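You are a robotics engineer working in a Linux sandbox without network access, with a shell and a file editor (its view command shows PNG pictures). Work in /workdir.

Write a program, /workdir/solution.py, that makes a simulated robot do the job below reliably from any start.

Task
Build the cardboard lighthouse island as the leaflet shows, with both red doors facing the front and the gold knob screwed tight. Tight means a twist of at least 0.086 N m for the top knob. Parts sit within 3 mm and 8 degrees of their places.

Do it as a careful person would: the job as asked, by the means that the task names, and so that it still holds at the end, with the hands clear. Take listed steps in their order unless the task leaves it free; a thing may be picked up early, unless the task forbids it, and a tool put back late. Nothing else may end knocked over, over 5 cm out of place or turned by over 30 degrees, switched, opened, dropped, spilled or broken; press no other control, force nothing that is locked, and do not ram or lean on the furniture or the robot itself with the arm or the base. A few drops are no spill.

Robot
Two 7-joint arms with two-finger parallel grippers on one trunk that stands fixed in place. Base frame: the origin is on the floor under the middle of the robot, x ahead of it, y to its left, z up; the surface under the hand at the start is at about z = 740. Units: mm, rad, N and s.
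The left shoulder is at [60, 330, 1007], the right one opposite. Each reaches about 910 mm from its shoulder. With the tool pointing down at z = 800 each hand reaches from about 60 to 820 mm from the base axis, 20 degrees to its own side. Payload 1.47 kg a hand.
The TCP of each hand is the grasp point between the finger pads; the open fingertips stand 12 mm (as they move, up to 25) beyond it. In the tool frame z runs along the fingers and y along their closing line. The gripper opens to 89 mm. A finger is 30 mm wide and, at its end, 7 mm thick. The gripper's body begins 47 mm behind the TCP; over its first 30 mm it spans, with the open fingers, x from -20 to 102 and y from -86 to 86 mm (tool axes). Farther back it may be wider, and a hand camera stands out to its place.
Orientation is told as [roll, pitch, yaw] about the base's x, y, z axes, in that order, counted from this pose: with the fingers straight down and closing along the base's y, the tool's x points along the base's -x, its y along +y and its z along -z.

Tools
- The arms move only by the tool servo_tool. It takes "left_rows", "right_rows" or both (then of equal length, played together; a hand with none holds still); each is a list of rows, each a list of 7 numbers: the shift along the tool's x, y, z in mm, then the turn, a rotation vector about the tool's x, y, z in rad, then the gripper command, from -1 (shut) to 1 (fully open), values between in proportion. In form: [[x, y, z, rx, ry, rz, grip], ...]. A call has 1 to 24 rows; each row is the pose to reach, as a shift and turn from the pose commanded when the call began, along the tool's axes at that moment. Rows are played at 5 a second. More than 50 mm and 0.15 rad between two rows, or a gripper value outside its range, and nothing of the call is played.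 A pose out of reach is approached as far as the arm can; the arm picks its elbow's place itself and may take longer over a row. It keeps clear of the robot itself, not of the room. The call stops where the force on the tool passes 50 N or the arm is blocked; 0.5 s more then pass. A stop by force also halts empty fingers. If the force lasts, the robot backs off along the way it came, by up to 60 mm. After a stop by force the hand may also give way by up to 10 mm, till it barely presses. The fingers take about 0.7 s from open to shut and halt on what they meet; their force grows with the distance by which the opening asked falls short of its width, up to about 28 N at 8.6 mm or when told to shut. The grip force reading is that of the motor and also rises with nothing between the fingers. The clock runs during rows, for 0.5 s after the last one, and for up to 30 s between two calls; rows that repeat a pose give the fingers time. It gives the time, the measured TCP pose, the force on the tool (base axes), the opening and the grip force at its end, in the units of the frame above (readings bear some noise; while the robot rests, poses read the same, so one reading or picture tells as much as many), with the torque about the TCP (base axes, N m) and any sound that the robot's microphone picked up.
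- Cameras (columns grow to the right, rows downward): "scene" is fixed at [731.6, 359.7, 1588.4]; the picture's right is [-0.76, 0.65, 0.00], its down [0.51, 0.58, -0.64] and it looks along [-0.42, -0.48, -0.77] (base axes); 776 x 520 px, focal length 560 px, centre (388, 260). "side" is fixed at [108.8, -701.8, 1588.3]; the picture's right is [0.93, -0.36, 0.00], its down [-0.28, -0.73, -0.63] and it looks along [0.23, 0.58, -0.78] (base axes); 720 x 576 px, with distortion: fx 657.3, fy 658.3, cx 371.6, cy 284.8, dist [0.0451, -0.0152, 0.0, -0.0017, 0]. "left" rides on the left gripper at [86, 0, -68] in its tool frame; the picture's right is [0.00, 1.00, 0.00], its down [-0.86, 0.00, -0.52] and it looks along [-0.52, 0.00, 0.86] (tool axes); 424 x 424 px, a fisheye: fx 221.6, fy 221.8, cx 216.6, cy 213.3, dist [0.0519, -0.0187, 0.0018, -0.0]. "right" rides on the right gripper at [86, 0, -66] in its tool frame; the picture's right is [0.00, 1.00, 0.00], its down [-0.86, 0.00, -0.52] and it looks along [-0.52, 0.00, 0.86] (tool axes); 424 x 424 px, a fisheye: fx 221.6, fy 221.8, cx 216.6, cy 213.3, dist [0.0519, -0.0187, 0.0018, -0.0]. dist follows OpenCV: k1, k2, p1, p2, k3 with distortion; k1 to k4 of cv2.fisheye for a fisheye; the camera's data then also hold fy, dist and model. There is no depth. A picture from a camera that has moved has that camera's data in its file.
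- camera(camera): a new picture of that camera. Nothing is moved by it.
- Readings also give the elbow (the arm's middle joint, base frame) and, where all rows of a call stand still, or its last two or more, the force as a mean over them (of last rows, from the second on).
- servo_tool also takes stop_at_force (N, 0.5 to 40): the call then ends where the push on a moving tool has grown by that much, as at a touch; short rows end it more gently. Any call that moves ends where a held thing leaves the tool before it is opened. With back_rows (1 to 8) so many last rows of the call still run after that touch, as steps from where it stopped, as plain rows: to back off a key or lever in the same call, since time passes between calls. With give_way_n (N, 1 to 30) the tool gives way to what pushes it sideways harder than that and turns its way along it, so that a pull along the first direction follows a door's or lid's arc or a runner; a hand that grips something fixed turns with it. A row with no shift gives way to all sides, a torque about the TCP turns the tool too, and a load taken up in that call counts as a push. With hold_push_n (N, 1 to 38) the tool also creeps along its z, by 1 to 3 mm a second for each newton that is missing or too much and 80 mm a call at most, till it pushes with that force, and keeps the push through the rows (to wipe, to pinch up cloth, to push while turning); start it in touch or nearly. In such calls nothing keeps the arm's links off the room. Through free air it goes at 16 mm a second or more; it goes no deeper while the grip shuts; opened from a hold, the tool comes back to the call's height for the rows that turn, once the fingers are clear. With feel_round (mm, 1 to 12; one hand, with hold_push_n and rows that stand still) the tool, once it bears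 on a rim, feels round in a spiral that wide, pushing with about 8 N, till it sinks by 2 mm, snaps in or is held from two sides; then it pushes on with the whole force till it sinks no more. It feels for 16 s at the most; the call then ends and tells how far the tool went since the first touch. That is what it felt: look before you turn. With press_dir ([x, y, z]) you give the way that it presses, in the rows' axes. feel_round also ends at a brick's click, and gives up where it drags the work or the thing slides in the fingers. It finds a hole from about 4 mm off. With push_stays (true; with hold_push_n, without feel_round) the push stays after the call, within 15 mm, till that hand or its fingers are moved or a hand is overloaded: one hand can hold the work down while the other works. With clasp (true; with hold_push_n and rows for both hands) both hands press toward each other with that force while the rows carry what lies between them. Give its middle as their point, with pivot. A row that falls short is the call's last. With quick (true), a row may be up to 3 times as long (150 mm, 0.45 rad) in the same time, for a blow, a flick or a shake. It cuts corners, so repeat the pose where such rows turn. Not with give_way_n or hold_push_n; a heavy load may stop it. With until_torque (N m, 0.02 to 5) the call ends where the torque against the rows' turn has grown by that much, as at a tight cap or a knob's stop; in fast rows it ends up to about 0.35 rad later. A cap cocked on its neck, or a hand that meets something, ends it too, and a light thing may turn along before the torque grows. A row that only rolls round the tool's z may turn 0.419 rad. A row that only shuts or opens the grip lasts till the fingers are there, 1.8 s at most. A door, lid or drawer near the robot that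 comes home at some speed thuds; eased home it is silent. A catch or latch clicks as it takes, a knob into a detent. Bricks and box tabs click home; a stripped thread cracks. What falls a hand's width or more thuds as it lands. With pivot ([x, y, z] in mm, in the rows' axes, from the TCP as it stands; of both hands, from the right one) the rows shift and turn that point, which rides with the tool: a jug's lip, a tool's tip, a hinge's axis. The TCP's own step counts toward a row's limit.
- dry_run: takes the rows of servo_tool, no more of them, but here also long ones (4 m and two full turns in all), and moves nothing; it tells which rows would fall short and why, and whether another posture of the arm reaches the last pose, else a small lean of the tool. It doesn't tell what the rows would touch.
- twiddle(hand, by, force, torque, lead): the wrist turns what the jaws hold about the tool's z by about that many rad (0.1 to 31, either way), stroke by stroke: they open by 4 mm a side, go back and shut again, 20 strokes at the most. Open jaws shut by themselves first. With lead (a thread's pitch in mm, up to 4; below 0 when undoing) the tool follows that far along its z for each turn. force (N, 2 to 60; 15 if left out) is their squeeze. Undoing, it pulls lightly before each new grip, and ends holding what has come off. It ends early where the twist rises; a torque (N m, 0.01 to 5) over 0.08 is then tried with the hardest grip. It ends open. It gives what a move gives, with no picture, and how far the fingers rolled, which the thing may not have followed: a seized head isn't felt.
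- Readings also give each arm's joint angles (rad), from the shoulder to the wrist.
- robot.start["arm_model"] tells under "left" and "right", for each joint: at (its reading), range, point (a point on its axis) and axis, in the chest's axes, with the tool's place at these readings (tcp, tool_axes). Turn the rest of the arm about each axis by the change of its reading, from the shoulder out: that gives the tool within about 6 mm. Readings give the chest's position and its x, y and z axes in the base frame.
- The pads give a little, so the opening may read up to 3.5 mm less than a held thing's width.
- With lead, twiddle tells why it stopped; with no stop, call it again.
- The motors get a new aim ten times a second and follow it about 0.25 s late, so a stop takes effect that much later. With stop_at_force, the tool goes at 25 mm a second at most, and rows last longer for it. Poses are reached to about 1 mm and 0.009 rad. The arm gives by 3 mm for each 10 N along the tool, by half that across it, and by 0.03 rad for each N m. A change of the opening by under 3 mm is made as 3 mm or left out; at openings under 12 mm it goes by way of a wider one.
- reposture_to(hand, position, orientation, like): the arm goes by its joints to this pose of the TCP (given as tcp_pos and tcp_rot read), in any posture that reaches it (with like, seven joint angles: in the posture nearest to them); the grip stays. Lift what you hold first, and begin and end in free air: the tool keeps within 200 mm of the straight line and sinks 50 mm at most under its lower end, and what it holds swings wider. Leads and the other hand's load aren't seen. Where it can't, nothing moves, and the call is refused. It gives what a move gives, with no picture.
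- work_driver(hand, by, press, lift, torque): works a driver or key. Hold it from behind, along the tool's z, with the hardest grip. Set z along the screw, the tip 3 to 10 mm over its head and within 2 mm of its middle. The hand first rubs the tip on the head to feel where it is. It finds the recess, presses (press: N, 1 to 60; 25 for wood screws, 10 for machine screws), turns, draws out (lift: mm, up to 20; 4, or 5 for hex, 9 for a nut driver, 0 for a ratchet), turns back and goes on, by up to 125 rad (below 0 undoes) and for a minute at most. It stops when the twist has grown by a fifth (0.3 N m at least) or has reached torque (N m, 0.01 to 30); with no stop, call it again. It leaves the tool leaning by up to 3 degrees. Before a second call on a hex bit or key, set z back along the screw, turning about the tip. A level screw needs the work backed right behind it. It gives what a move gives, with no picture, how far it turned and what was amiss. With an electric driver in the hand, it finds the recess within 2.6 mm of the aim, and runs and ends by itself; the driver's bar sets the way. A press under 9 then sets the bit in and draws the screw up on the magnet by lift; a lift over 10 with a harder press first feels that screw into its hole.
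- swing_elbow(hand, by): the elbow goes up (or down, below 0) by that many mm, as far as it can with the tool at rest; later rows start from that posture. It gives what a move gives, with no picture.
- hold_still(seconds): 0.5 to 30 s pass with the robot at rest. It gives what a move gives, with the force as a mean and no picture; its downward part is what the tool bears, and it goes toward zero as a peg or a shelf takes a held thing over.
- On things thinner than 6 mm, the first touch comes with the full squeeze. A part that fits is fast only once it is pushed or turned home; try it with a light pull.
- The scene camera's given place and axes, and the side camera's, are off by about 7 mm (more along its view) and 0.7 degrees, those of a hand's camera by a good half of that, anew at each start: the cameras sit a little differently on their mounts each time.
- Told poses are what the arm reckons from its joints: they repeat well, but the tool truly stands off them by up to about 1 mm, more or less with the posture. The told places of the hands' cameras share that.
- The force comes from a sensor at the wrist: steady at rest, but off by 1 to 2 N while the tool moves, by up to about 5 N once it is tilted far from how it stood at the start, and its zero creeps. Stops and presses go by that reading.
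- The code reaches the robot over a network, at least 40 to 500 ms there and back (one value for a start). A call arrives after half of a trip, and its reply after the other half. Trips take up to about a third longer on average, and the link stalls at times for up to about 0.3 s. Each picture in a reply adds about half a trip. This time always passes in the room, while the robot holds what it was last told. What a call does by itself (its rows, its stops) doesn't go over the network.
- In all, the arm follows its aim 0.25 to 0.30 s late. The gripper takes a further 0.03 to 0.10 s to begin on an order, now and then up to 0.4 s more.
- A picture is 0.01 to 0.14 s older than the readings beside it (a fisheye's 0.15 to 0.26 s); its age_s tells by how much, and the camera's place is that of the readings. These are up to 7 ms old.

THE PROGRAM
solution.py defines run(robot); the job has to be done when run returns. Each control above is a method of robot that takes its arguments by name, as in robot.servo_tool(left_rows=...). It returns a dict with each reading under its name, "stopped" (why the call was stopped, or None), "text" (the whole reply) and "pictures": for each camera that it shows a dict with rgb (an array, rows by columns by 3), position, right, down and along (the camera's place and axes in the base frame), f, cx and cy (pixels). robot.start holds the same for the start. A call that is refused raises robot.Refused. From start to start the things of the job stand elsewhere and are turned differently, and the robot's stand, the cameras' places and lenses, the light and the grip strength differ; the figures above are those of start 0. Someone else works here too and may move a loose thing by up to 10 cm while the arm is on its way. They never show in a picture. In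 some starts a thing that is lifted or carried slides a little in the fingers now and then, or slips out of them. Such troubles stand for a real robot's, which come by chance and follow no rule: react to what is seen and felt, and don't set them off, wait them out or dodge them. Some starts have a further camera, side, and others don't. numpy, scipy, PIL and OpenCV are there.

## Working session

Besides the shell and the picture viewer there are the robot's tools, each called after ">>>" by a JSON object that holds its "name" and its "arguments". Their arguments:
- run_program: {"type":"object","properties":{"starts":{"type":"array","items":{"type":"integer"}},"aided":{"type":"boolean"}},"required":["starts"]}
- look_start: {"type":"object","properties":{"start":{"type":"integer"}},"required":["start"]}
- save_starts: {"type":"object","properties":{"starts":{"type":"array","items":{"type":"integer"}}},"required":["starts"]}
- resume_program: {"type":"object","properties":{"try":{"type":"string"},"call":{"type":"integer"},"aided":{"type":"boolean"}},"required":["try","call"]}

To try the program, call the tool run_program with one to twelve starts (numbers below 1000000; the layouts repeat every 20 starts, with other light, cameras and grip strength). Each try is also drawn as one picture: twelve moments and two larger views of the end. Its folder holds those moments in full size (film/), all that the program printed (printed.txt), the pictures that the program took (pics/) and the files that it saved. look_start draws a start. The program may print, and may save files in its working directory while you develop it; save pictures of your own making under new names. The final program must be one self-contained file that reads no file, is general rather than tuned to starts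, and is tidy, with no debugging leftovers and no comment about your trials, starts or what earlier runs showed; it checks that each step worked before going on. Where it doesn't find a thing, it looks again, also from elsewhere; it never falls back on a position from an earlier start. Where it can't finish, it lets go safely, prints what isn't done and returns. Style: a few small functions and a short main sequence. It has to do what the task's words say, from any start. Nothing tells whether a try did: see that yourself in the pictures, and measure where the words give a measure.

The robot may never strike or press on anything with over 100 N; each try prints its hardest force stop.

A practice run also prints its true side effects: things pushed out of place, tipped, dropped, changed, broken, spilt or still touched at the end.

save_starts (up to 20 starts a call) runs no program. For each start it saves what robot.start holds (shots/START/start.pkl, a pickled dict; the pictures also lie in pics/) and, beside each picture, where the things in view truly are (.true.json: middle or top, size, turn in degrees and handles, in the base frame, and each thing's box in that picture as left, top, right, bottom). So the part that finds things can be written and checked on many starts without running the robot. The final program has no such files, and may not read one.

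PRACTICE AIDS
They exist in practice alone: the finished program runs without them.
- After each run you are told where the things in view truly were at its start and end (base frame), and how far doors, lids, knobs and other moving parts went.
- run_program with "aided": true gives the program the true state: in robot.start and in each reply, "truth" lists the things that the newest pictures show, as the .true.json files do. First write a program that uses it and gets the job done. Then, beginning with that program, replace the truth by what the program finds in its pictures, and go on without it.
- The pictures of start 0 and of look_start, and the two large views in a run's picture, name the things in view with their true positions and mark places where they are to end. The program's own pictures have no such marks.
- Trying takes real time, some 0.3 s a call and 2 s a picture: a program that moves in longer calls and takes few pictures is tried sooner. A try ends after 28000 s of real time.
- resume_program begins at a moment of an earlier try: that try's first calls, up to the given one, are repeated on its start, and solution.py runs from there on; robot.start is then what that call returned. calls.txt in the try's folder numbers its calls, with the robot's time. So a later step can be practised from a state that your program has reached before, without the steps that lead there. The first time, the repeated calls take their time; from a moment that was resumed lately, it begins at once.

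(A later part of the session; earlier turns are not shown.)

```bash
cd /workdir/dev; wc -l src/*.py; cat src/10_geo.py src/20_kit.py
```

```text
  175 src/10_geo.py
  136 src/20_kit.py
  227 src/30_view.py
  162 src/40_find.py
  243 src/50_hand.py
  151 src/60_plan.py
  217 src/70_table.py
  423 src/80_job.py
 1734 total
import collections
import functools
import itertools

import cv2
import numpy as np
from scipy import ndimage, optimize
from scipy.spatial import ConvexHull
from scipy.spatial.transform import Rotation

# ---------------------------------------------------------------- frames (4 x 4, mm)

DEG = np.pi / 180
norm = np.linalg.norm
inv = np.linalg.inv


def frame(shift=(0, 0, 0), turn=(0, 0, 0)):
    T = np.eye(4)
    T[:3, :3] = cv2.Rodrigues(np.array(turn, float))[0]
    T[:3, 3] = shift
    return T


def spin(angle):
    return frame(turn=(0, 0, angle))


def up(height):
    return frame((0, 0, height))


def apply(T, points):
    return np.asarray(points) @ T[:3, :3].T + T[:3, 3]


def turn_of(T):
    return Rotation.from_matrix(T[:3, :3]).as_rotvec()


def yaw_of(T):
    return np.arctan2(T[1, 0], T[0, 0])


def tilt_of(T):
    return np.arccos(np.clip(T[2, 2], -1, 1))


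def wrap(angle):
    return (angle + np.pi) % (2 * np.pi) - np.pi


def unit(v):
    return v / np.maximum(norm(v, axis=-1, keepdims=True), 1e-9)


def grid(xs, ys, z, step):
    x, y = np.meshgrid(np.arange(*xs, step), np.arange(*ys, step), indexing='ij')
    return np.dstack([x, y, np.full(x.shape, float(z))])


DOWN = frame(turn=(0, np.pi, 0))

# ---------------------------------------------------------------- shapes


class Solid:
    """A convex body, kept as its faces' planes and its edges."""

    def __init__(self, corners):
        hull = ConvexHull(corners)
        self.corners, self.triangles = hull.points[hull.vertices], hull.points[hull.simplices]
        self.middle = (self.corners.min(0) + self.corners.max(0)) / 2
        self.radius = norm(self.corners - self.middle, axis=1).max()
        self.planes = hull.equations[np.unique(hull.equations.round(4), axis=0, return_index=True)[1]]
        face, k = np.nonzero(hull.neighbors > np.arange(len(hull.neighbors))[:, None])
        sides = hull.equations[np.stack([face, hull.neighbors[face, k]], 1)]
        ends = hull.points[np.stack([hull.simplices[face, (k + 1) % 3], hull.simplices[face, (k + 2) % 3]], 1)]
        cosine = (sides[:, 0, :3] * sides[:, 1, :3]).sum(1)
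        real = cosine < 0.99999
        self.ends, self.sides, self.sharp = ends[real], sides[real], cosine[real] < 0.5

    def edges_seen(self, eye):
        facing = self.sides @ np.append(eye, 1) > 0
        return self.ends[(facing[:, 0] != facing[:, 1]) | (facing[:, 0] & self.sharp)]

    def hides(self, points, eye):
        """Which points have this body between them and the eye."""
        rays = eye - points
        along = np.clip(((self.middle - points) * rays).sum(1) / (rays * rays).sum(1), 0, 1)
        near = norm(points + along[:, None] * rays - self.middle, axis=1) < self.radius
        depth = points[near] @ self.planes[:, :3].T + self.planes[:, 3] + 0.05
        rate = rays[near] @ self.planes[:, :3].T
        crossing = -depth / np.where(abs(rate) < 1e-9, 1e-9, rate)
        enter = np.where(rate < -1e-9, crossing, 0).max(1, initial=0)
        near[near] = enter < np.where(rate >= -1e-9, crossing, 1).min(1, initial=1)
        return near

    def depth(self, points):
        """How deep the points lie inside; below zero outside."""
        return -(points @ self.planes[:, :3].T + self.planes[:, 3]).max(1)

    def surface(self, spacing):
        count = int(2 * self.radius / spacing) + 1
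        mix = np.array([(i, j, count - i - j) for i in range(count + 1) for j in range(count + 1 - i)]) / count
        points = (mix @ self.triangles).reshape(-1, 3)
        return np.vstack([self.corners, points[np.unique((points / spacing).round(), axis=0, return_index=True)[1]]])

    def top(self, pose, points, wider=0):
        """The height of the posed body's upper surface over the points' x and y; -inf beside it."""
        planes = self.planes @ inv(pose)
        planes[:, 3] -= wider * norm(planes[:, :2], axis=1)
        rise = np.where(abs(planes[:, 2]) < 1e-6, 1e-6, planes[:, 2])
        heights = -(points[..., :2] @ planes[:, :2].T + planes[:, 3]) / rise
        top = heights[..., rise > 0].min(-1)
        return np.where(top >= heights[..., rise < 0].max(-1), top, -np.inf)


def ring(radius, z, at=(0, 0), count=36):
    angles = np.arange(count) * 2 * np.pi / count
    radius *= 2 / (1 + np.cos(np.pi / count))
    return np.c_[at[0] + radius * np.cos(angles), at[1] + radius * np.sin(angles), np.full(count, float(z))]


def turned(profile, at=(0, 0)):
    """A round body from (diameter, z) pairs."""
    count = 36 if max(d for d, _ in profile) > 12 else 16
    return Solid(np.vstack([ring(d / 2, z, at, count) for d, z in profile]))


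def disc(diameter, bottom, top, at=(0, 0)):
    return turned([(diameter, bottom), (diameter, top)], at)


def prism(polygon, bottom, top):
    return Solid([(x, y, z) for x, y in polygon for z in (bottom, top)])


def box(xs, ys, zs):
    return prism([(x, y) for x in xs for y in ys], *zs)


class Shape:
    """Solids and the rims of the holes (x, y, z, diameter) in their tops."""

    def __init__(self, solids, holes=()):
        self.solids, self.holes = solids, holes
        self.corners = np.vstack([s.corners for s in solids])
        self.middle = (self.corners.min(0) + self.corners.max(0)) / 2
        rims = [ring(d / 2, z, (x, y), 16) for x, y, z, d in holes]
        self.rims = [np.stack([r, np.roll(r, 1, 0)], 1) for r in rims]

    def points(self):
        return np.vstack([solid.surface(5) for solid in self.solids])

    def joined(self, other, pose):
        """This shape with another that stands upright in it."""
        holes = [(*apply(pose, hole[:3]), hole[3]) for hole in other.holes]
        return Shape(self.solids + [Solid(apply(pose, s.corners)) for s in other.solids], [*self.holes, *holes])

    def hides(self, points, eye):
        return np.any([s.hides(points, eye) for s in self.solids], 0)

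    def outline(self, eye, spacing):
        """Evenly spaced points on the edges that the eye sees, and the edges' directions."""
        ends = np.vstack([s.edges_seen(eye) for s in self.solids] + self.rims)
        lengths = norm(ends[:, 1] - ends[:, 0], axis=1)
        total = np.cumsum(lengths)
        marks = np.arange(spacing / 2, total[-1], spacing)
        i = np.searchsorted(total, marks)
        directions = (ends[i, 1] - ends[i, 0]) / lengths[i, None]
        points = ends[i, 1] - directions * (total[i] - marks)[:, None]
        seen = ~self.hides(points, eye)
        return points[seen], directions[seen]


# ---------------------------------------------------------------- the kit
# A part's frame lies in the middle of its underside, z up, a door facing -x.
# The board's frame lies on the mat under the middle of the sea, x away from the front.

ROUND = 24


class Part(Shape):
    """A loose part. Its shape is the same after each of so many turns about z and, if it is plain, upside down.

    grips are (bottom, top, yaw, width), a door is (distance from the axis, half its width), a stem its length."""

    def __init__(self, colour, solids, holes, grips, turns=ROUND, door=None, stem=None):
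        super().__init__(solids + ([disc(5.9, 0, stem)] if stem else []), holes)
        self.colour, self.grips, self.turns, self.door, self.stem = colour, grips, turns, door, stem
        self.coloured, self.middle = solids, np.mean([s.middle for s in solids[:2]], 0)
        self.height, self.body = self.corners[:, 2].max(), np.vstack([s.corners for s in solids])
        self.plain, self.flip = len(solids) == 1 and not stem, up(self.height) @ DOWN


def peg(diameter, bottom, top, at):
    tip = [(diameter * np.cos(a), top + diameter / 2 * (np.sin(a) - 1)) for a in (0, 0.6, 1.2)]
    return turned([(diameter, bottom)] + tip, at)


def tiers(steps, bottom=0):
    """Discs on top of each other from (diameter, top) pairs."""
    bottoms = [bottom] + [top for _, top in steps]
    return [disc(diameter, z, top) for (diameter, top), z in zip(steps, bottoms)]


def bored(colour, steps, bore=10.6):
    return Part(colour, tiers(steps), [(0, 0, steps[-1][1], bore)], [(0, steps[0][1], 0, steps[0][0])])


SEA, ISLAND, ROD_TOP, STUD_TOP, PEG_TOP = 20, 32, 194.5, 207, 84
ROD, BUOY_PEG, MOORING, PLOT = (30, 62), (-66, 95), (-58, -78), (52, -36)
COTTAGE_PEGS, BOAT_PEGS = [(52, -21), (52, -51)], [(-58, -62), (-58, -94)]
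TREE_HOLES = [(-26, 18), (-6, -36)]
SHORE = [(84, 70), (58, 108), (10, 112), (-22, 92), (-44, 50), (-50, 12), (-36, -30), (-12, -66), (28, -92),
         (66, -88), (84, -60)]
MAT_GUESS, TABLE = 749, -9

MAT = Shape([box((-205, 355), (-360, 360), (TABLE, 0))])
BASE = Shape([box((-89.6, 89.6), (-124.5, 124.5), (3.3, SEA)), prism(SHORE, SEA, ISLAND),
              turned([(10, ISLAND), (10, 192), (6.5, ROD_TOP)], ROD), peg(6, ROD_TOP, STUD_TOP, ROD),
              peg(5.8, SEA, 47.5, BUOY_PEG)]
             + [peg(6, ISLAND, PEG_TOP, at) for at in COTTAGE_PEGS] + [peg(4.6, SEA, 32, at) for at in BOAT_PEGS],
             [(*at, ISLAND, 6.3) for at in TREE_HOLES])
HOLDER = Shape([box((90, 130), (-335, -175), (0, 22))])
LEAFLET = Shape([Solid([(x, y, z) for y in (-210, 210) for x, z in ((152, 0), (305, 265), (325, 0))])])
CLUTTER = Shape(LEAFLET.solids + [box((-2000, -215), (-2000, 2000), (-50, TABLE))])

HULL = [(x * i, y * j) for x, y in ((0, 30), (9, 22), (13, 10)) for i in (1, -1) for j in (1, -1)]
FLAG = [(x, y, z) for x in (-1.3, 1.3) for y, z in ((-2, 22.7), (-31.5, 22.7), (-8, 66.8), (-2, 66.8))]
PARTS = {
    'tower foot': Part('grey', [disc(58, 0, 20)], [(0, 0, 20, 10.6)],
                       [(0, 20, yaw, 58) for yaw in range(0, 360, 15)], door=(29, 6)),
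    'large white drum': bored('pale', [(53, 16)]),
    'large red drum': bored('red', [(49, 16)]),
    'middle white drum': bored('pale', [(45, 16)]),
    'middle red drum': bored('red', [(41, 16)]),
    'small white drum': bored('pale', [(37, 16)]),
    'small red drum': bored('red', [(33, 16)]),
    'gallery disc': bored('black', [(52, 12)]),
    'lantern drum': bored('yellow', [(30, 20)]),
    'tower roof': bored('red', [(42, 8), (32, 12), (22, 16)]),
    'gold knob': Part('gold', [disc(15.8, 0, 11.5), turned([(21, 11.5), (24.5, 13.7), (24.5, 22.8), (21.6, 25.5),
                                                            (12, 27.4)])], [], [(13, 23, 0, 24.5), (0, 8, 0, 15.8)]),
    'buoy': bored('yellow', [(24, 12), (16, 20)], 6.6),
    'boat': Part('orange', [prism(HULL, 0, 16)], [(0, y, 16, 5.8) for y in (-16, 0, 16)], [(0, 16, 90, 26)], 2),
    'cottage': Part('pale', [box((-17, 17), (-24, 24), (0, 24))], [(0, y, 24, 6.6) for y in (-15, 15)],
                    [(0, 24, 0, 48), (0, 24, 90, 34), (0, 24, 180, 48), (0, 24, 270, 34)], 2, door=(17, 5)),
    'sail': Part('cream', [Solid(FLAG)], [], [(50, 72, 90, 6), (50, 72, 270, 6)], 1, stem=72),
    'cottage roof': Part('orange', [box((-x, x), (-27, 27), zs) for x, zs in ((21, (0, 8)), (15, (8, 12)), (9, (12, 16)))],
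                         [(0, y, 16, 6.6) for y in (-15, 15)], [(0, 16, 0, 54), (0, 8, 90, 42)], 2),
    'fir tree': Part('fir', tiers([(32, 32), (25, 40), (18, 48), (10, 56)], 20), [], [(20, 32, 0, 32)], stem=20),
    'chimney pot': bored('black', [(15, 16)], 6.6),
}


# Heights above its place: over stroke a part is clear of its peg or hole, at meets a near miss stops it,
# under caught it is surely on, and at rests it can go no lower.
Step = collections.namedtuple('Step', 'name place stroke meets caught rests')


def leaflet_steps():
    def step(name, at, z, entry, narrows=0.4, rests=0):
        meets = entry - z - narrows
        return Step(name, frame((*at, z)), entry - z, meets, max(meets - 4.5, (meets + rests) / 2), rests)

    steps, z = [], ISLAND
    for name in list(PARTS)[:10]:
        steps.append(step(name, ROD, z, STUD_TOP, narrows=STUD_TOP - ROD_TOP + 0.8))
        z += PARTS[name].height
    steps += [step('gold knob', ROD, z, STUD_TOP, rests=5.7), step('buoy', BUOY_PEG, SEA, 47.5),
              step('boat', MOORING, SEA, 32), step('cottage', PLOT, ISLAND, PEG_TOP),
              step('sail', MOORING, SEA, SEA + 16), step('cottage roof', PLOT, ISLAND + 24, PEG_TOP)]
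    steps += [step('fir tree', at, SEA, ISLAND) for at in TREE_HOLES]
    return steps + [step('chimney pot', at, ISLAND + 40, PEG_TOP) for at in COTTAGE_PEGS]


# ---------------------------------------------------------------- the hand (tool frame)

OPEN = 88.9


def fingertip(opening):
    """How far the fingertips stand beyond the TCP."""
    return np.interp(opening, [0, 22, 45, 67, OPEN], [24.4, 25.2, 23.8, 19.6, 12])


@functools.lru_cache(None)
def fingers(opening):
    gap, tip = opening / 2, fingertip(opening)
    knuckle = 54 + 0.42 * opening, -34 - 0.3 * opening
    link = [(gap, tip - 42), (gap + 14, tip - 40), knuckle, (knuckle[0], knuckle[1] - 14), (30, -70), (gap / 2, -47)]
    return [solid for s in (1, -1) for solid in (
        box((-15, 15), (s * gap, s * (gap + 7.8)), (tip - 12, tip)),
        box((-15, 15), (s * gap, s * (gap + 13.5)), (tip - 43, tip - 10)),
        Solid([(x, s * y, z) for x in (-14, 14) for y, z in link]))]


PALM = Solid([(x, y, z) for y in (-54, 54) for x, z in ((-24, -47), (32, -47), (38, -160), (-38, -160))])
BEHIND_PALM = [box((-57, -30), (-19, 19), (-123, -80)), disc(100, -290, -150),
               Solid([(x, y, z) for y in (-17, 17) for x, z in ((70, -76), (99, -64), (112, -88), (35, -132), (32, -112))])]
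BODY_POINTS = np.vstack([solid.surface(9) for solid in [PALM] + BEHIND_PALM]
                        + [grid((-24, 33), (-32, 33), -47, 4).reshape(-1, 3)])


@functools.lru_cache(None)
def hand_points(*openings):
    """Points all over the hand with its fingers at each of the openings."""
    return np.vstack([BODY_POINTS] + [solid.surface(6) for opening in openings for solid in fingers(opening)])
```

```bash
cd /workdir/dev; cat src/50_hand.py src/60_plan.py
```

```text
# ---------------------------------------------------------------- moving a hand

ARM_LENGTH, WRIST_BACK, WRIST_OFFSET, GAP = 632, 247, 76, 10
WRIST = np.vstack([ring(r, -np.sqrt(50 ** 2 - r ** 2), count=count) for r, count in ((10, 5), (30, 10), (46, 16))])


class Trouble(Exception):
    """A step that went wrong and may be tried again."""


class Moved(Trouble):
    """A part has to be looked for round a point."""

    def __init__(self, message, point):
        super().__init__(message)
        self.point = point


class BaseMoved(Trouble):
    """The base has to be found anew."""


def tool_at(position, yaw):
    return frame(position, (0, 0, yaw)) @ DOWN


def split_lean(tool):
    """A tool's orientation as a yaw and a lean (rotation vector) from straight down."""
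    axis = np.cross((0, 0, -1), tool[:3, 2])
    lean = unit(axis) * np.arctan2(norm(axis), -tool[2, 2])
    return yaw_of(frame(turn=-lean) @ tool @ DOWN), lean


class Hand:
    def __init__(self, robot, name):
        self.robot, self.name, self.side = robot, name, 1 if name == 'left' else -1
        self.shoulder = np.array([60, 330 * self.side, 1007])
        self.reply, self.bias, self.asked, self.tan = robot.start, np.zeros(3), OPEN, None
        self.load, self.width, self.goal, self.shunned = None, 0, None, []
        self.rest = self.upright_at((280, 430 * self.side, 1090), np.pi)
        self.told_mount = self.mount = inv(self.pose) @ camera_frame(robot.start['pictures'][name])

    @property
    def opening(self):
        return self.reply[self.name + '_grip_width']

    @property
    def joints(self):
        return np.array(self.reply[self.name + '_joint angles'])

    @property
    def twisted(self):
        """Whether the upper arm has rolled away from the elbow-up posture, in which the arm is steadiest."""
        return abs(self.joints[2]) > 0.8

    @property
    def points(self):
        """Points all over the hand and its load, in the tool's frame."""
        points = hand_points(round(self.opening), round(max(self.asked, self.opening)))
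        return np.vstack([points, apply(self.load.pose, self.load.part.points)]) if self.load else points

    @property
    def pose(self):
        T = frame(self.reply[self.name + '_tcp_pos'] + self.bias)
        T[:3, :3] = Rotation.from_euler('xyz', self.reply[self.name + '_tcp_rot']).as_matrix()
        return T @ DOWN

    def bearing(self, position):
        return np.arctan2(position[1] - self.shoulder[1], position[0] - self.shoulder[0])

    def wound(self, tool):
        """How far the last joint is wound from its one end (0) toward the other (two pi)."""
        return self.side * (split_lean(tool)[0] - self.bearing(tool[:3, 3])) % (2 * np.pi)

    def yaw_for(self, position, wound):
        return self.bearing(position) + self.side * wound

    def upright_at(self, position, wound):
        return tool_at(position, self.yaw_for(position, wound))

    def overreach(self, tool):
        """By how much the arm would have to be longer to take this pose easily."""
        x, y, z = apply(inv(tool), self.shoulder)
        return np.hypot(np.hypot(x, y) - WRIST_OFFSET, z + WRIST_BACK) - ARM_LENGTH

    def wrist_points(self, tool):
        """Points on the underside of the wrist and the forearm's end."""
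        wrist = apply(tool, (*WRIST_OFFSET * unit(apply(inv(tool), self.shoulder)[:2]), -WRIST_BACK))
        back = unit(self.shoulder - wrist)
        middles = wrist + grid((0, 61), (-60, 61), 0, 60).reshape(-1, 3) @ [back, np.cross(back, (0, 0, 1)), back]
        return (middles[:, None] + WRIST).reshape(-1, 3)

    def within_reach(self, tool):
        """The pose, shifted toward the shoulder as far as needed."""
        while self.overreach(tool) > 0:
            tool = frame(5 * unit((self.shoulder - tool[:3, 3]) * (1, 1, 0))) @ tool
        return tool

    def path(self, start, end, step):
        """Poses along a straight line; the yaw takes the way round that the last joint allows."""
        (yaw0, lean0), (yaw1, lean1) = split_lean(start), split_lean(end)
        turn = self.yaw_for(end[:3, 3], self.wound(end)) - self.yaw_for(start[:3, 3], self.wound(start))
        shift = end[:3, 3] - start[:3, 3]
        if norm(shift) < 150 and abs(wrap(turn)) < 0.1:
            turn = wrap(turn)
        count = int(max(norm(shift) / step, (abs(turn) + norm(lean1 - lean0)) / 0.14)) + 1
        return [frame(start[:3, 3] + f * shift, lean0 + f * (lean1 - lean0)) @ spin(yaw0 + f * turn) @ DOWN
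                for f in np.arange(1, count + 1) / count]

    def order(self, control, **arguments):
        try:
            self.reply = getattr(self.robot, control)(**arguments)
        except self.robot.Refused as refusal:
            raise Trouble(f'{control} was refused ({refusal})')

    def is_at(self, tool):
        miss = inv(tool) @ self.pose
        return norm(miss[:3, 3]) < 4 and norm(turn_of(miss)) < 0.04

    def play(self, poses, **options):
        """Goes through the poses; tells whether it got to the last."""
        start, grip = self.pose, float(np.clip(2 * self.asked / OPEN - 1, -1, 1))
        for i in range(0, len(poses), 22):
            steps = [inv(start) @ pose for pose in poses[i:i + 22]]
            rows = [[*map(float, T[:3, 3]), *map(float, turn_of(T)), grip] for T in steps]
            self.order('servo_tool', **{self.name + '_rows': rows}, **options)
            start = start @ steps[-1]
            if self.reply['stopped'] or i + 22 < len(poses) and not self.is_at(start):
                return False
        return self.is_at(start)

    def go(self, *waypoints, step=45, **options):
        poses = [self.pose]
        for waypoint in waypoints:
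            poses += self.path(poses[-1], waypoint, step)
        return self.play(poses[1:] + poses[-1:], **options)

    def arrive(self, tool):
        """Makes sure that the last move has ended at a pose."""
        if not self.reply['stopped'] and not self.is_at(tool) and norm((self.pose - tool)[:3, 3]) < 12:
            self.go(tool)
        if self.load:
            self.check_load()
        if not self.is_at(tool):
            raise Trouble(f"the {self.name} hand didn't arrive ({self.reply['stopped'] or 'out of reach'})")

    def move(self, *waypoints, step=45):
        self.go(*waypoints, step=step)
        self.arrive(waypoints[-1])

    def rise(self, height):
        self.move(self.within_reach(up(height) @ self.pose), step=20)

    def press_down(self, force):
        self.play([self.pose] * 6, hold_push_n=force, press_dir=(-self.pose[2, :3]).tolist())

    def reposture(self, tool):
        """Goes to a pose by the joints, into the elbow-up posture. The way there has to be free all round."""
        angles = Rotation.from_matrix((tool @ DOWN)[:3, :3]).as_euler('xyz')
        like = [0.15 - self.side * self.bearing(tool[:3, 3]), 0, 0, 1.7, 0, 1.3, self.wound(tool) - np.pi]
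        try:
            self.order('reposture_to', hand=self.name, position=tool[:3, 3].tolist(), orientation=angles.tolist(),
                       like=like)
        except Trouble as refusal:
            print('      refused', refusal, self.pose[:3, 3], tool[:3, 3], self.joints)  #LOG
            self.move(tool)

    def chain(self, joints):
        """How the tool stands at these joint angles, compared with the arm's model."""
        model, T = self.robot.start['arm_model'][self.name], frame(self.robot.start['chest position'])
        for at, point, axis, angle in zip(model['at'], model['point'], model['axis'], joints):
            T = T @ frame(point, np.multiply(axis, angle - at)) @ frame(np.negative(point))
        return T

    def picture(self):
        return self.robot.camera(camera=self.name)['pictures'][self.name]

    def look(self):
        picture = self.picture()
        tool = camera_frame(picture) @ inv(self.told_mount)
        self.bias = self.bias + tool[:3, 3] - self.pose[:3, 3]
        return View(picture, tool, self.mount, self.opening, self.tan)

    def calibrate(self, tools, travel):
        """Travels to each pose and looks, first four times at the base; returns the board's pose and the views."""
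        def error_of(view, errors):
            return self.chain(joints[views.index(view)] + errors) @ inv(self.chain(joints[views.index(view)]))

        pictures, mounts, joints = [], [], []
        for tool in tools:
            travel(self, tool)
            pictures.append(self.picture())
            mounts.append(inv(self.pose) @ camera_frame(pictures[-1]))
            joints.append(self.joints)
        told = mounts[0] @ frame(turn=np.mean([turn_of(inv(mounts[0]) @ T) for T in mounts], 0))
        told[:3, 3] = np.mean([T[:3, 3] for T in mounts], 0)
        views = [View(picture, camera_frame(picture) @ inv(told), told, OPEN) for picture in pictures]
        found = calibrate_views(views, told, error_of)
        if found is None:
            raise Trouble(f"the {self.name} camera doesn't see the base well")
        self.told_mount, (self.mount, board) = told, found
        self.tan = np.median(np.vstack([view.mat_tones(board) for view in views]), 0)
        for view in views:
            view.tan = self.tan
        return board, views

    def viewpoints(self, board, round_number=0):
        """Four poses that look at the base and four that look over this hand's side of the table."""
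        middle, tools = apply(board, (-25, 20 * self.side, 0)), []
        for wound, pitch in np.array([(45, 22), (135, -14), (225, 22), (315, -14)]) * DEG:
            tool = self.upright_at(middle, wound) @ frame(turn=(0, -pitch, 0))
            back = 265 / -tool[2, 2]
            tools.append(tool @ frame((back * 0.15 - 65, 0, -back)))
        for x, y, wound in (-110, 190, 270), (-40, 330, 200), (90, 300, 120), (40, 280, 40):
            place = apply(board, (x, (y + 60 * (round_number % 2)) * self.side, 265))
            tools.append(self.upright_at(place, (30 + (wound - 30 + 75 * round_number) % 300) * DEG))
        return [self.within_reach(tool) for tool in tools]

    def set_fingers(self, opening):
        self.asked = float(np.clip(opening, 0, OPEN))
        self.play([self.pose] * 2)

    def close_on(self, width):
        """Squeezes a thing of that width gently, as card needs; tells whether it is between the fingers."""
        self.set_fingers(width - 4.5)
        print('      grip', width, round(self.opening, 1), self.reply[self.name + '_gripper_force'], self.reply[self.name + '_ft_force'])  #LOG
        self.width = width
        return self.holds and self.opening < width + 2

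    @property
    def holds(self):
        return self.opening > self.asked + 1.7

    def check_load(self):
        if not self.holds:
            name, self.load = self.load.name, None
            raise Moved(f'the {name} slipped out', self.pose[:3, 3])

    def let_go(self):
        self.set_fingers(self.width + GAP)
        self.load = None


# ---------------------------------------------------------------- room for the hand, and grasps

MARGINS, TIGHTNESS = (2, 4, 8, 14), np.array([3, 1.2, 0.3, 0])
DEPTHS = -2, -0.7, 0.3, 1.3, 2.5, 4, 5.5, 7
NEIGHBOURHOOD = grid((-50, 51), (-50, 51), 0, 10).reshape(-1, 3)
MEETING_PLACE = np.array([330, 0, MAT_GUESS + 320])


class Room:
    """The heights of all that stands on the table, widened by each of the margins."""

    def __init__(self, board, bodies):
        cells = grid((-100, 1100), (-750, 750), 0, 2)
        heights = np.full(cells.shape[:2], board[2, 3] + TABLE, np.float32)
        for shape, pose in bodies:
            for solid in shape.solids:
                i, j = self.cells(apply(pose, solid.corners))
                window = np.s_[max(i.min() - 2, 0):i.max() + 3, max(j.min() - 2, 0):j.max() + 3]
                heights[window] = np.maximum(heights[window], solid.top(pose, cells[window], 1))
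        discs = [cv2.getStructuringElement(cv2.MORPH_ELLIPSE, (margin + 1, margin + 1)) for margin in MARGINS]
        self.heights = np.dstack([cv2.dilate(heights, kernel) for kernel in discs])

    @staticmethod
    def cells(points):
        return np.clip((points[:, :2] + (101, 751)) // 2, 0, (599, 749)).astype(int).T

    def over(self, points):
        """The heights at the points' x and y, for each margin."""
        return self.heights[tuple(self.cells(points))]

    def crowding(self, place):
        """By how much things stand higher than a place, on average, within a hand's width of it."""
        return (self.over(place + NEIGHBOURHOOD)[:, -1] - place[2]).clip(0).mean()

    def rise(self, hand, tool, points):
        """For each margin, how far the tool has to rise for these points of it to be clear."""
        spare = np.where(points[:, 2] < -45, 8, 2)
        points = np.vstack([apply(tool, points) - spare[:, None] * (0, 0, 1), hand.wrist_points(tool)])
        return (self.over(points) - points[:, 2:]).max(0)


@functools.lru_cache(None)
def grasps(name, by_stem):
    """(cost, the tool's pose in the part's frame, width) of each way to hold a part."""
    part, found = PARTS[name], []
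    grips = [(0, 16, yaw, 6) for yaw in range(0, 360 // part.turns, 15)] if by_stem else part.grips
    for bottom, top, yaw, width in grips:
        tip, band = fingertip(width), np.outer(np.linspace(bottom, top, 40), (0, 0, 1))
        for pitch, aside, deep in itertools.product([*range(-120, 121, 15), -8, 8], (0, -9, 9, -16, 16), DEPTHS):
            grasp = (frame(band.mean(0), (0, 0, yaw * DEG)) @ DOWN @ frame(turn=(0, pitch * DEG, 0))
                     @ frame((aside, 0, deep - tip)))
            x, _, z = apply(inv(grasp), band).T
            held = np.mean((abs(x) < 14) & (z < tip)) * (top - bottom)
            awkward = 1.5 * (grasp[2, 0] < 0) + 3 * abs(grasp[2, 2] - 0.45) - 0.1 * min(deep, 3) if by_stem else 0
            if held > 3.5:
                found.append((0.2 * max(12 - held, 0) - 0.01 * held + 0.04 * abs(aside) + awkward, grasp, width))
    return found


def lean_cost(tools):
    lean = np.arccos(np.clip(-tools[..., 2, 2], -1, 1))
    return np.where(lean < 63 * DEG, 0.7 * (lean / (30 * DEG)) ** 2, np.inf)


def best_pose(hand, room, tools, width, may_rise, headroom):
    """(cost, tool) of the best among the tool's poses. It may stop short by may_rise and needs headroom above."""
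    best, points = (np.inf, None), hand_points(round(width), round(width + GAP))
    for cost, tool in zip(lean_cost(tools), tools):
        if cost < best[0] and abs(hand.wound(tool) - np.pi) < 152 * DEG and hand.overreach(up(headroom) @ tool) < 0:
            rise = room.rise(hand, tool, points).clip(0)
            cost += np.where(rise <= may_rise, TIGHTNESS + 0.025 * rise, np.inf).min()
            cost += 0.03 * abs(hand.wound(tool) - np.pi)
            cost += sum(norm((tool - bad)[:2, 3]) < 30 and norm(turn_of(inv(bad) @ tool)) < 0.4 for bad in hand.shunned)
            if cost < best[0]:
                best = cost, tool
    return best


def alike(name, pose, flipped_too=False):
    """The poses in which a part looks the same as in this one."""
    part = PARTS[name]
    count = 1 if part.door else part.turns
    sides = [pose, pose @ part.flip] if flipped_too and part.plain and not part.door else [pose]
    return np.array([side @ spin(2 * np.pi * i / count) for side in sides for i in range(count)])


def seat_limits(step):
    """How far above its place a part may be left to slide down its peg, and the headroom needed."""
    return max(step.caught - 12, 0), step.stroke + 35


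class Plan:
    """A hand's best grasp to take a part from a source pose and to set it at a step's seat; one may be left out.

    suits is a further test of the grasp and its width."""

    def __init__(self, hand, room, step, source=None, seat=None, suits=None):
        by_stem = seat is None and bool(PARTS[step.name].stem)
        ends = [] if source is None else [(alike(step.name, source, flipped_too=True), 1.6 * by_stem, 60)]
        ends += [] if seat is None else [(alike(step.name, seat), *seat_limits(step))]
        options = [(cost, cost + sum(lean_cost(end[0] @ grasp).min() for end in ends), grasp, width)
                   for cost, grasp, width in grasps(step.name, by_stem)]
        self.hand, self.cost, self.grasp, self.width, self.take, unsuited = hand, 12, None, 0, None, []
        for cost, bound, grasp, width in sorted(options, key=lambda option: option[1]):
            if bound >= self.cost:
                break
            if any(np.allclose(grasp[:3, :3], other[:3, :3]) for other in unsuited):
                continue
            tools = []
            for poses, may_rise, headroom in ends:
                if cost < self.cost:
                    more, tool = best_pose(hand, room, poses @ grasp, width, may_rise, headroom)
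                    cost, tools = cost + more, tools + [tool]
            points = apply(grasp, hand_points(round(width + 3)))
            if cost < self.cost and all(solid.depth(points).max() < 0 for solid in PARTS[step.name].solids):
                if not suits or suits(grasp, width):
                    self.cost, self.grasp, self.width, self.take = cost, grasp, width, tools[0]
                else:
                    unsuited.append(grasp)

    def __bool__(self):
        return self.take is not None


def hands_apart(between, giver_width, taker_width):
    """Whether the taker's way in to a pose in the giver's frame and the giver's way out are clear of each other."""
    solids = fingers(round(giver_width + GAP)) + [PALM] + BEHIND_PALM
    points = hand_points(round(taker_width + GAP))
    margins = np.where(points[:, 2] < -45, 12, 2.5)
    poses = [up(out) @ between @ up(-back) for out, back in ((0, 0), (0, 25), (20, 0))]
    return all((solid.depth(apply(T, points)) < -margins).all() for T in poses for solid in solids)


def plan_meeting(giver, taker, name, held, held_width, grasp, width):
    """The giver's pose that offers a part which it holds by one grasp, and the taker's pose for another; or None."""
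    options, load = [], Thing(name, inv(held))
    for between in alike(name, load.pose) @ grasp:
        for lean, yaw in itertools.product((30, 45, 60, 72), range(0, 360, 30)):
            offer = frame(turn=(-giver.side * lean * DEG, 0, 0)) @ tool_at((0, 0, 0), yaw * DEG)
            offer[:3, 3] = MEETING_PLACE - apply(offer, load.middle)
            take = offer @ between
            if take[1, 2] * taker.side < -0.3 and take[2, 2] < -0.4:
                twists = np.array([giver.wound(offer), taker.wound(take)]) - np.pi
                cost = (lean * DEG) ** 2 + norm(split_lean(take)[1]) ** 2 + 0.3 * twists @ twists
                options += [(cost, offer, between)] if max(abs(twists)) < 120 * DEG else []
    for _, offer, between in sorted(options, key=lambda option: option[0])[:60]:
        if hands_apart(between, held_width, width):
            return offer, offer @ between
    return None
```

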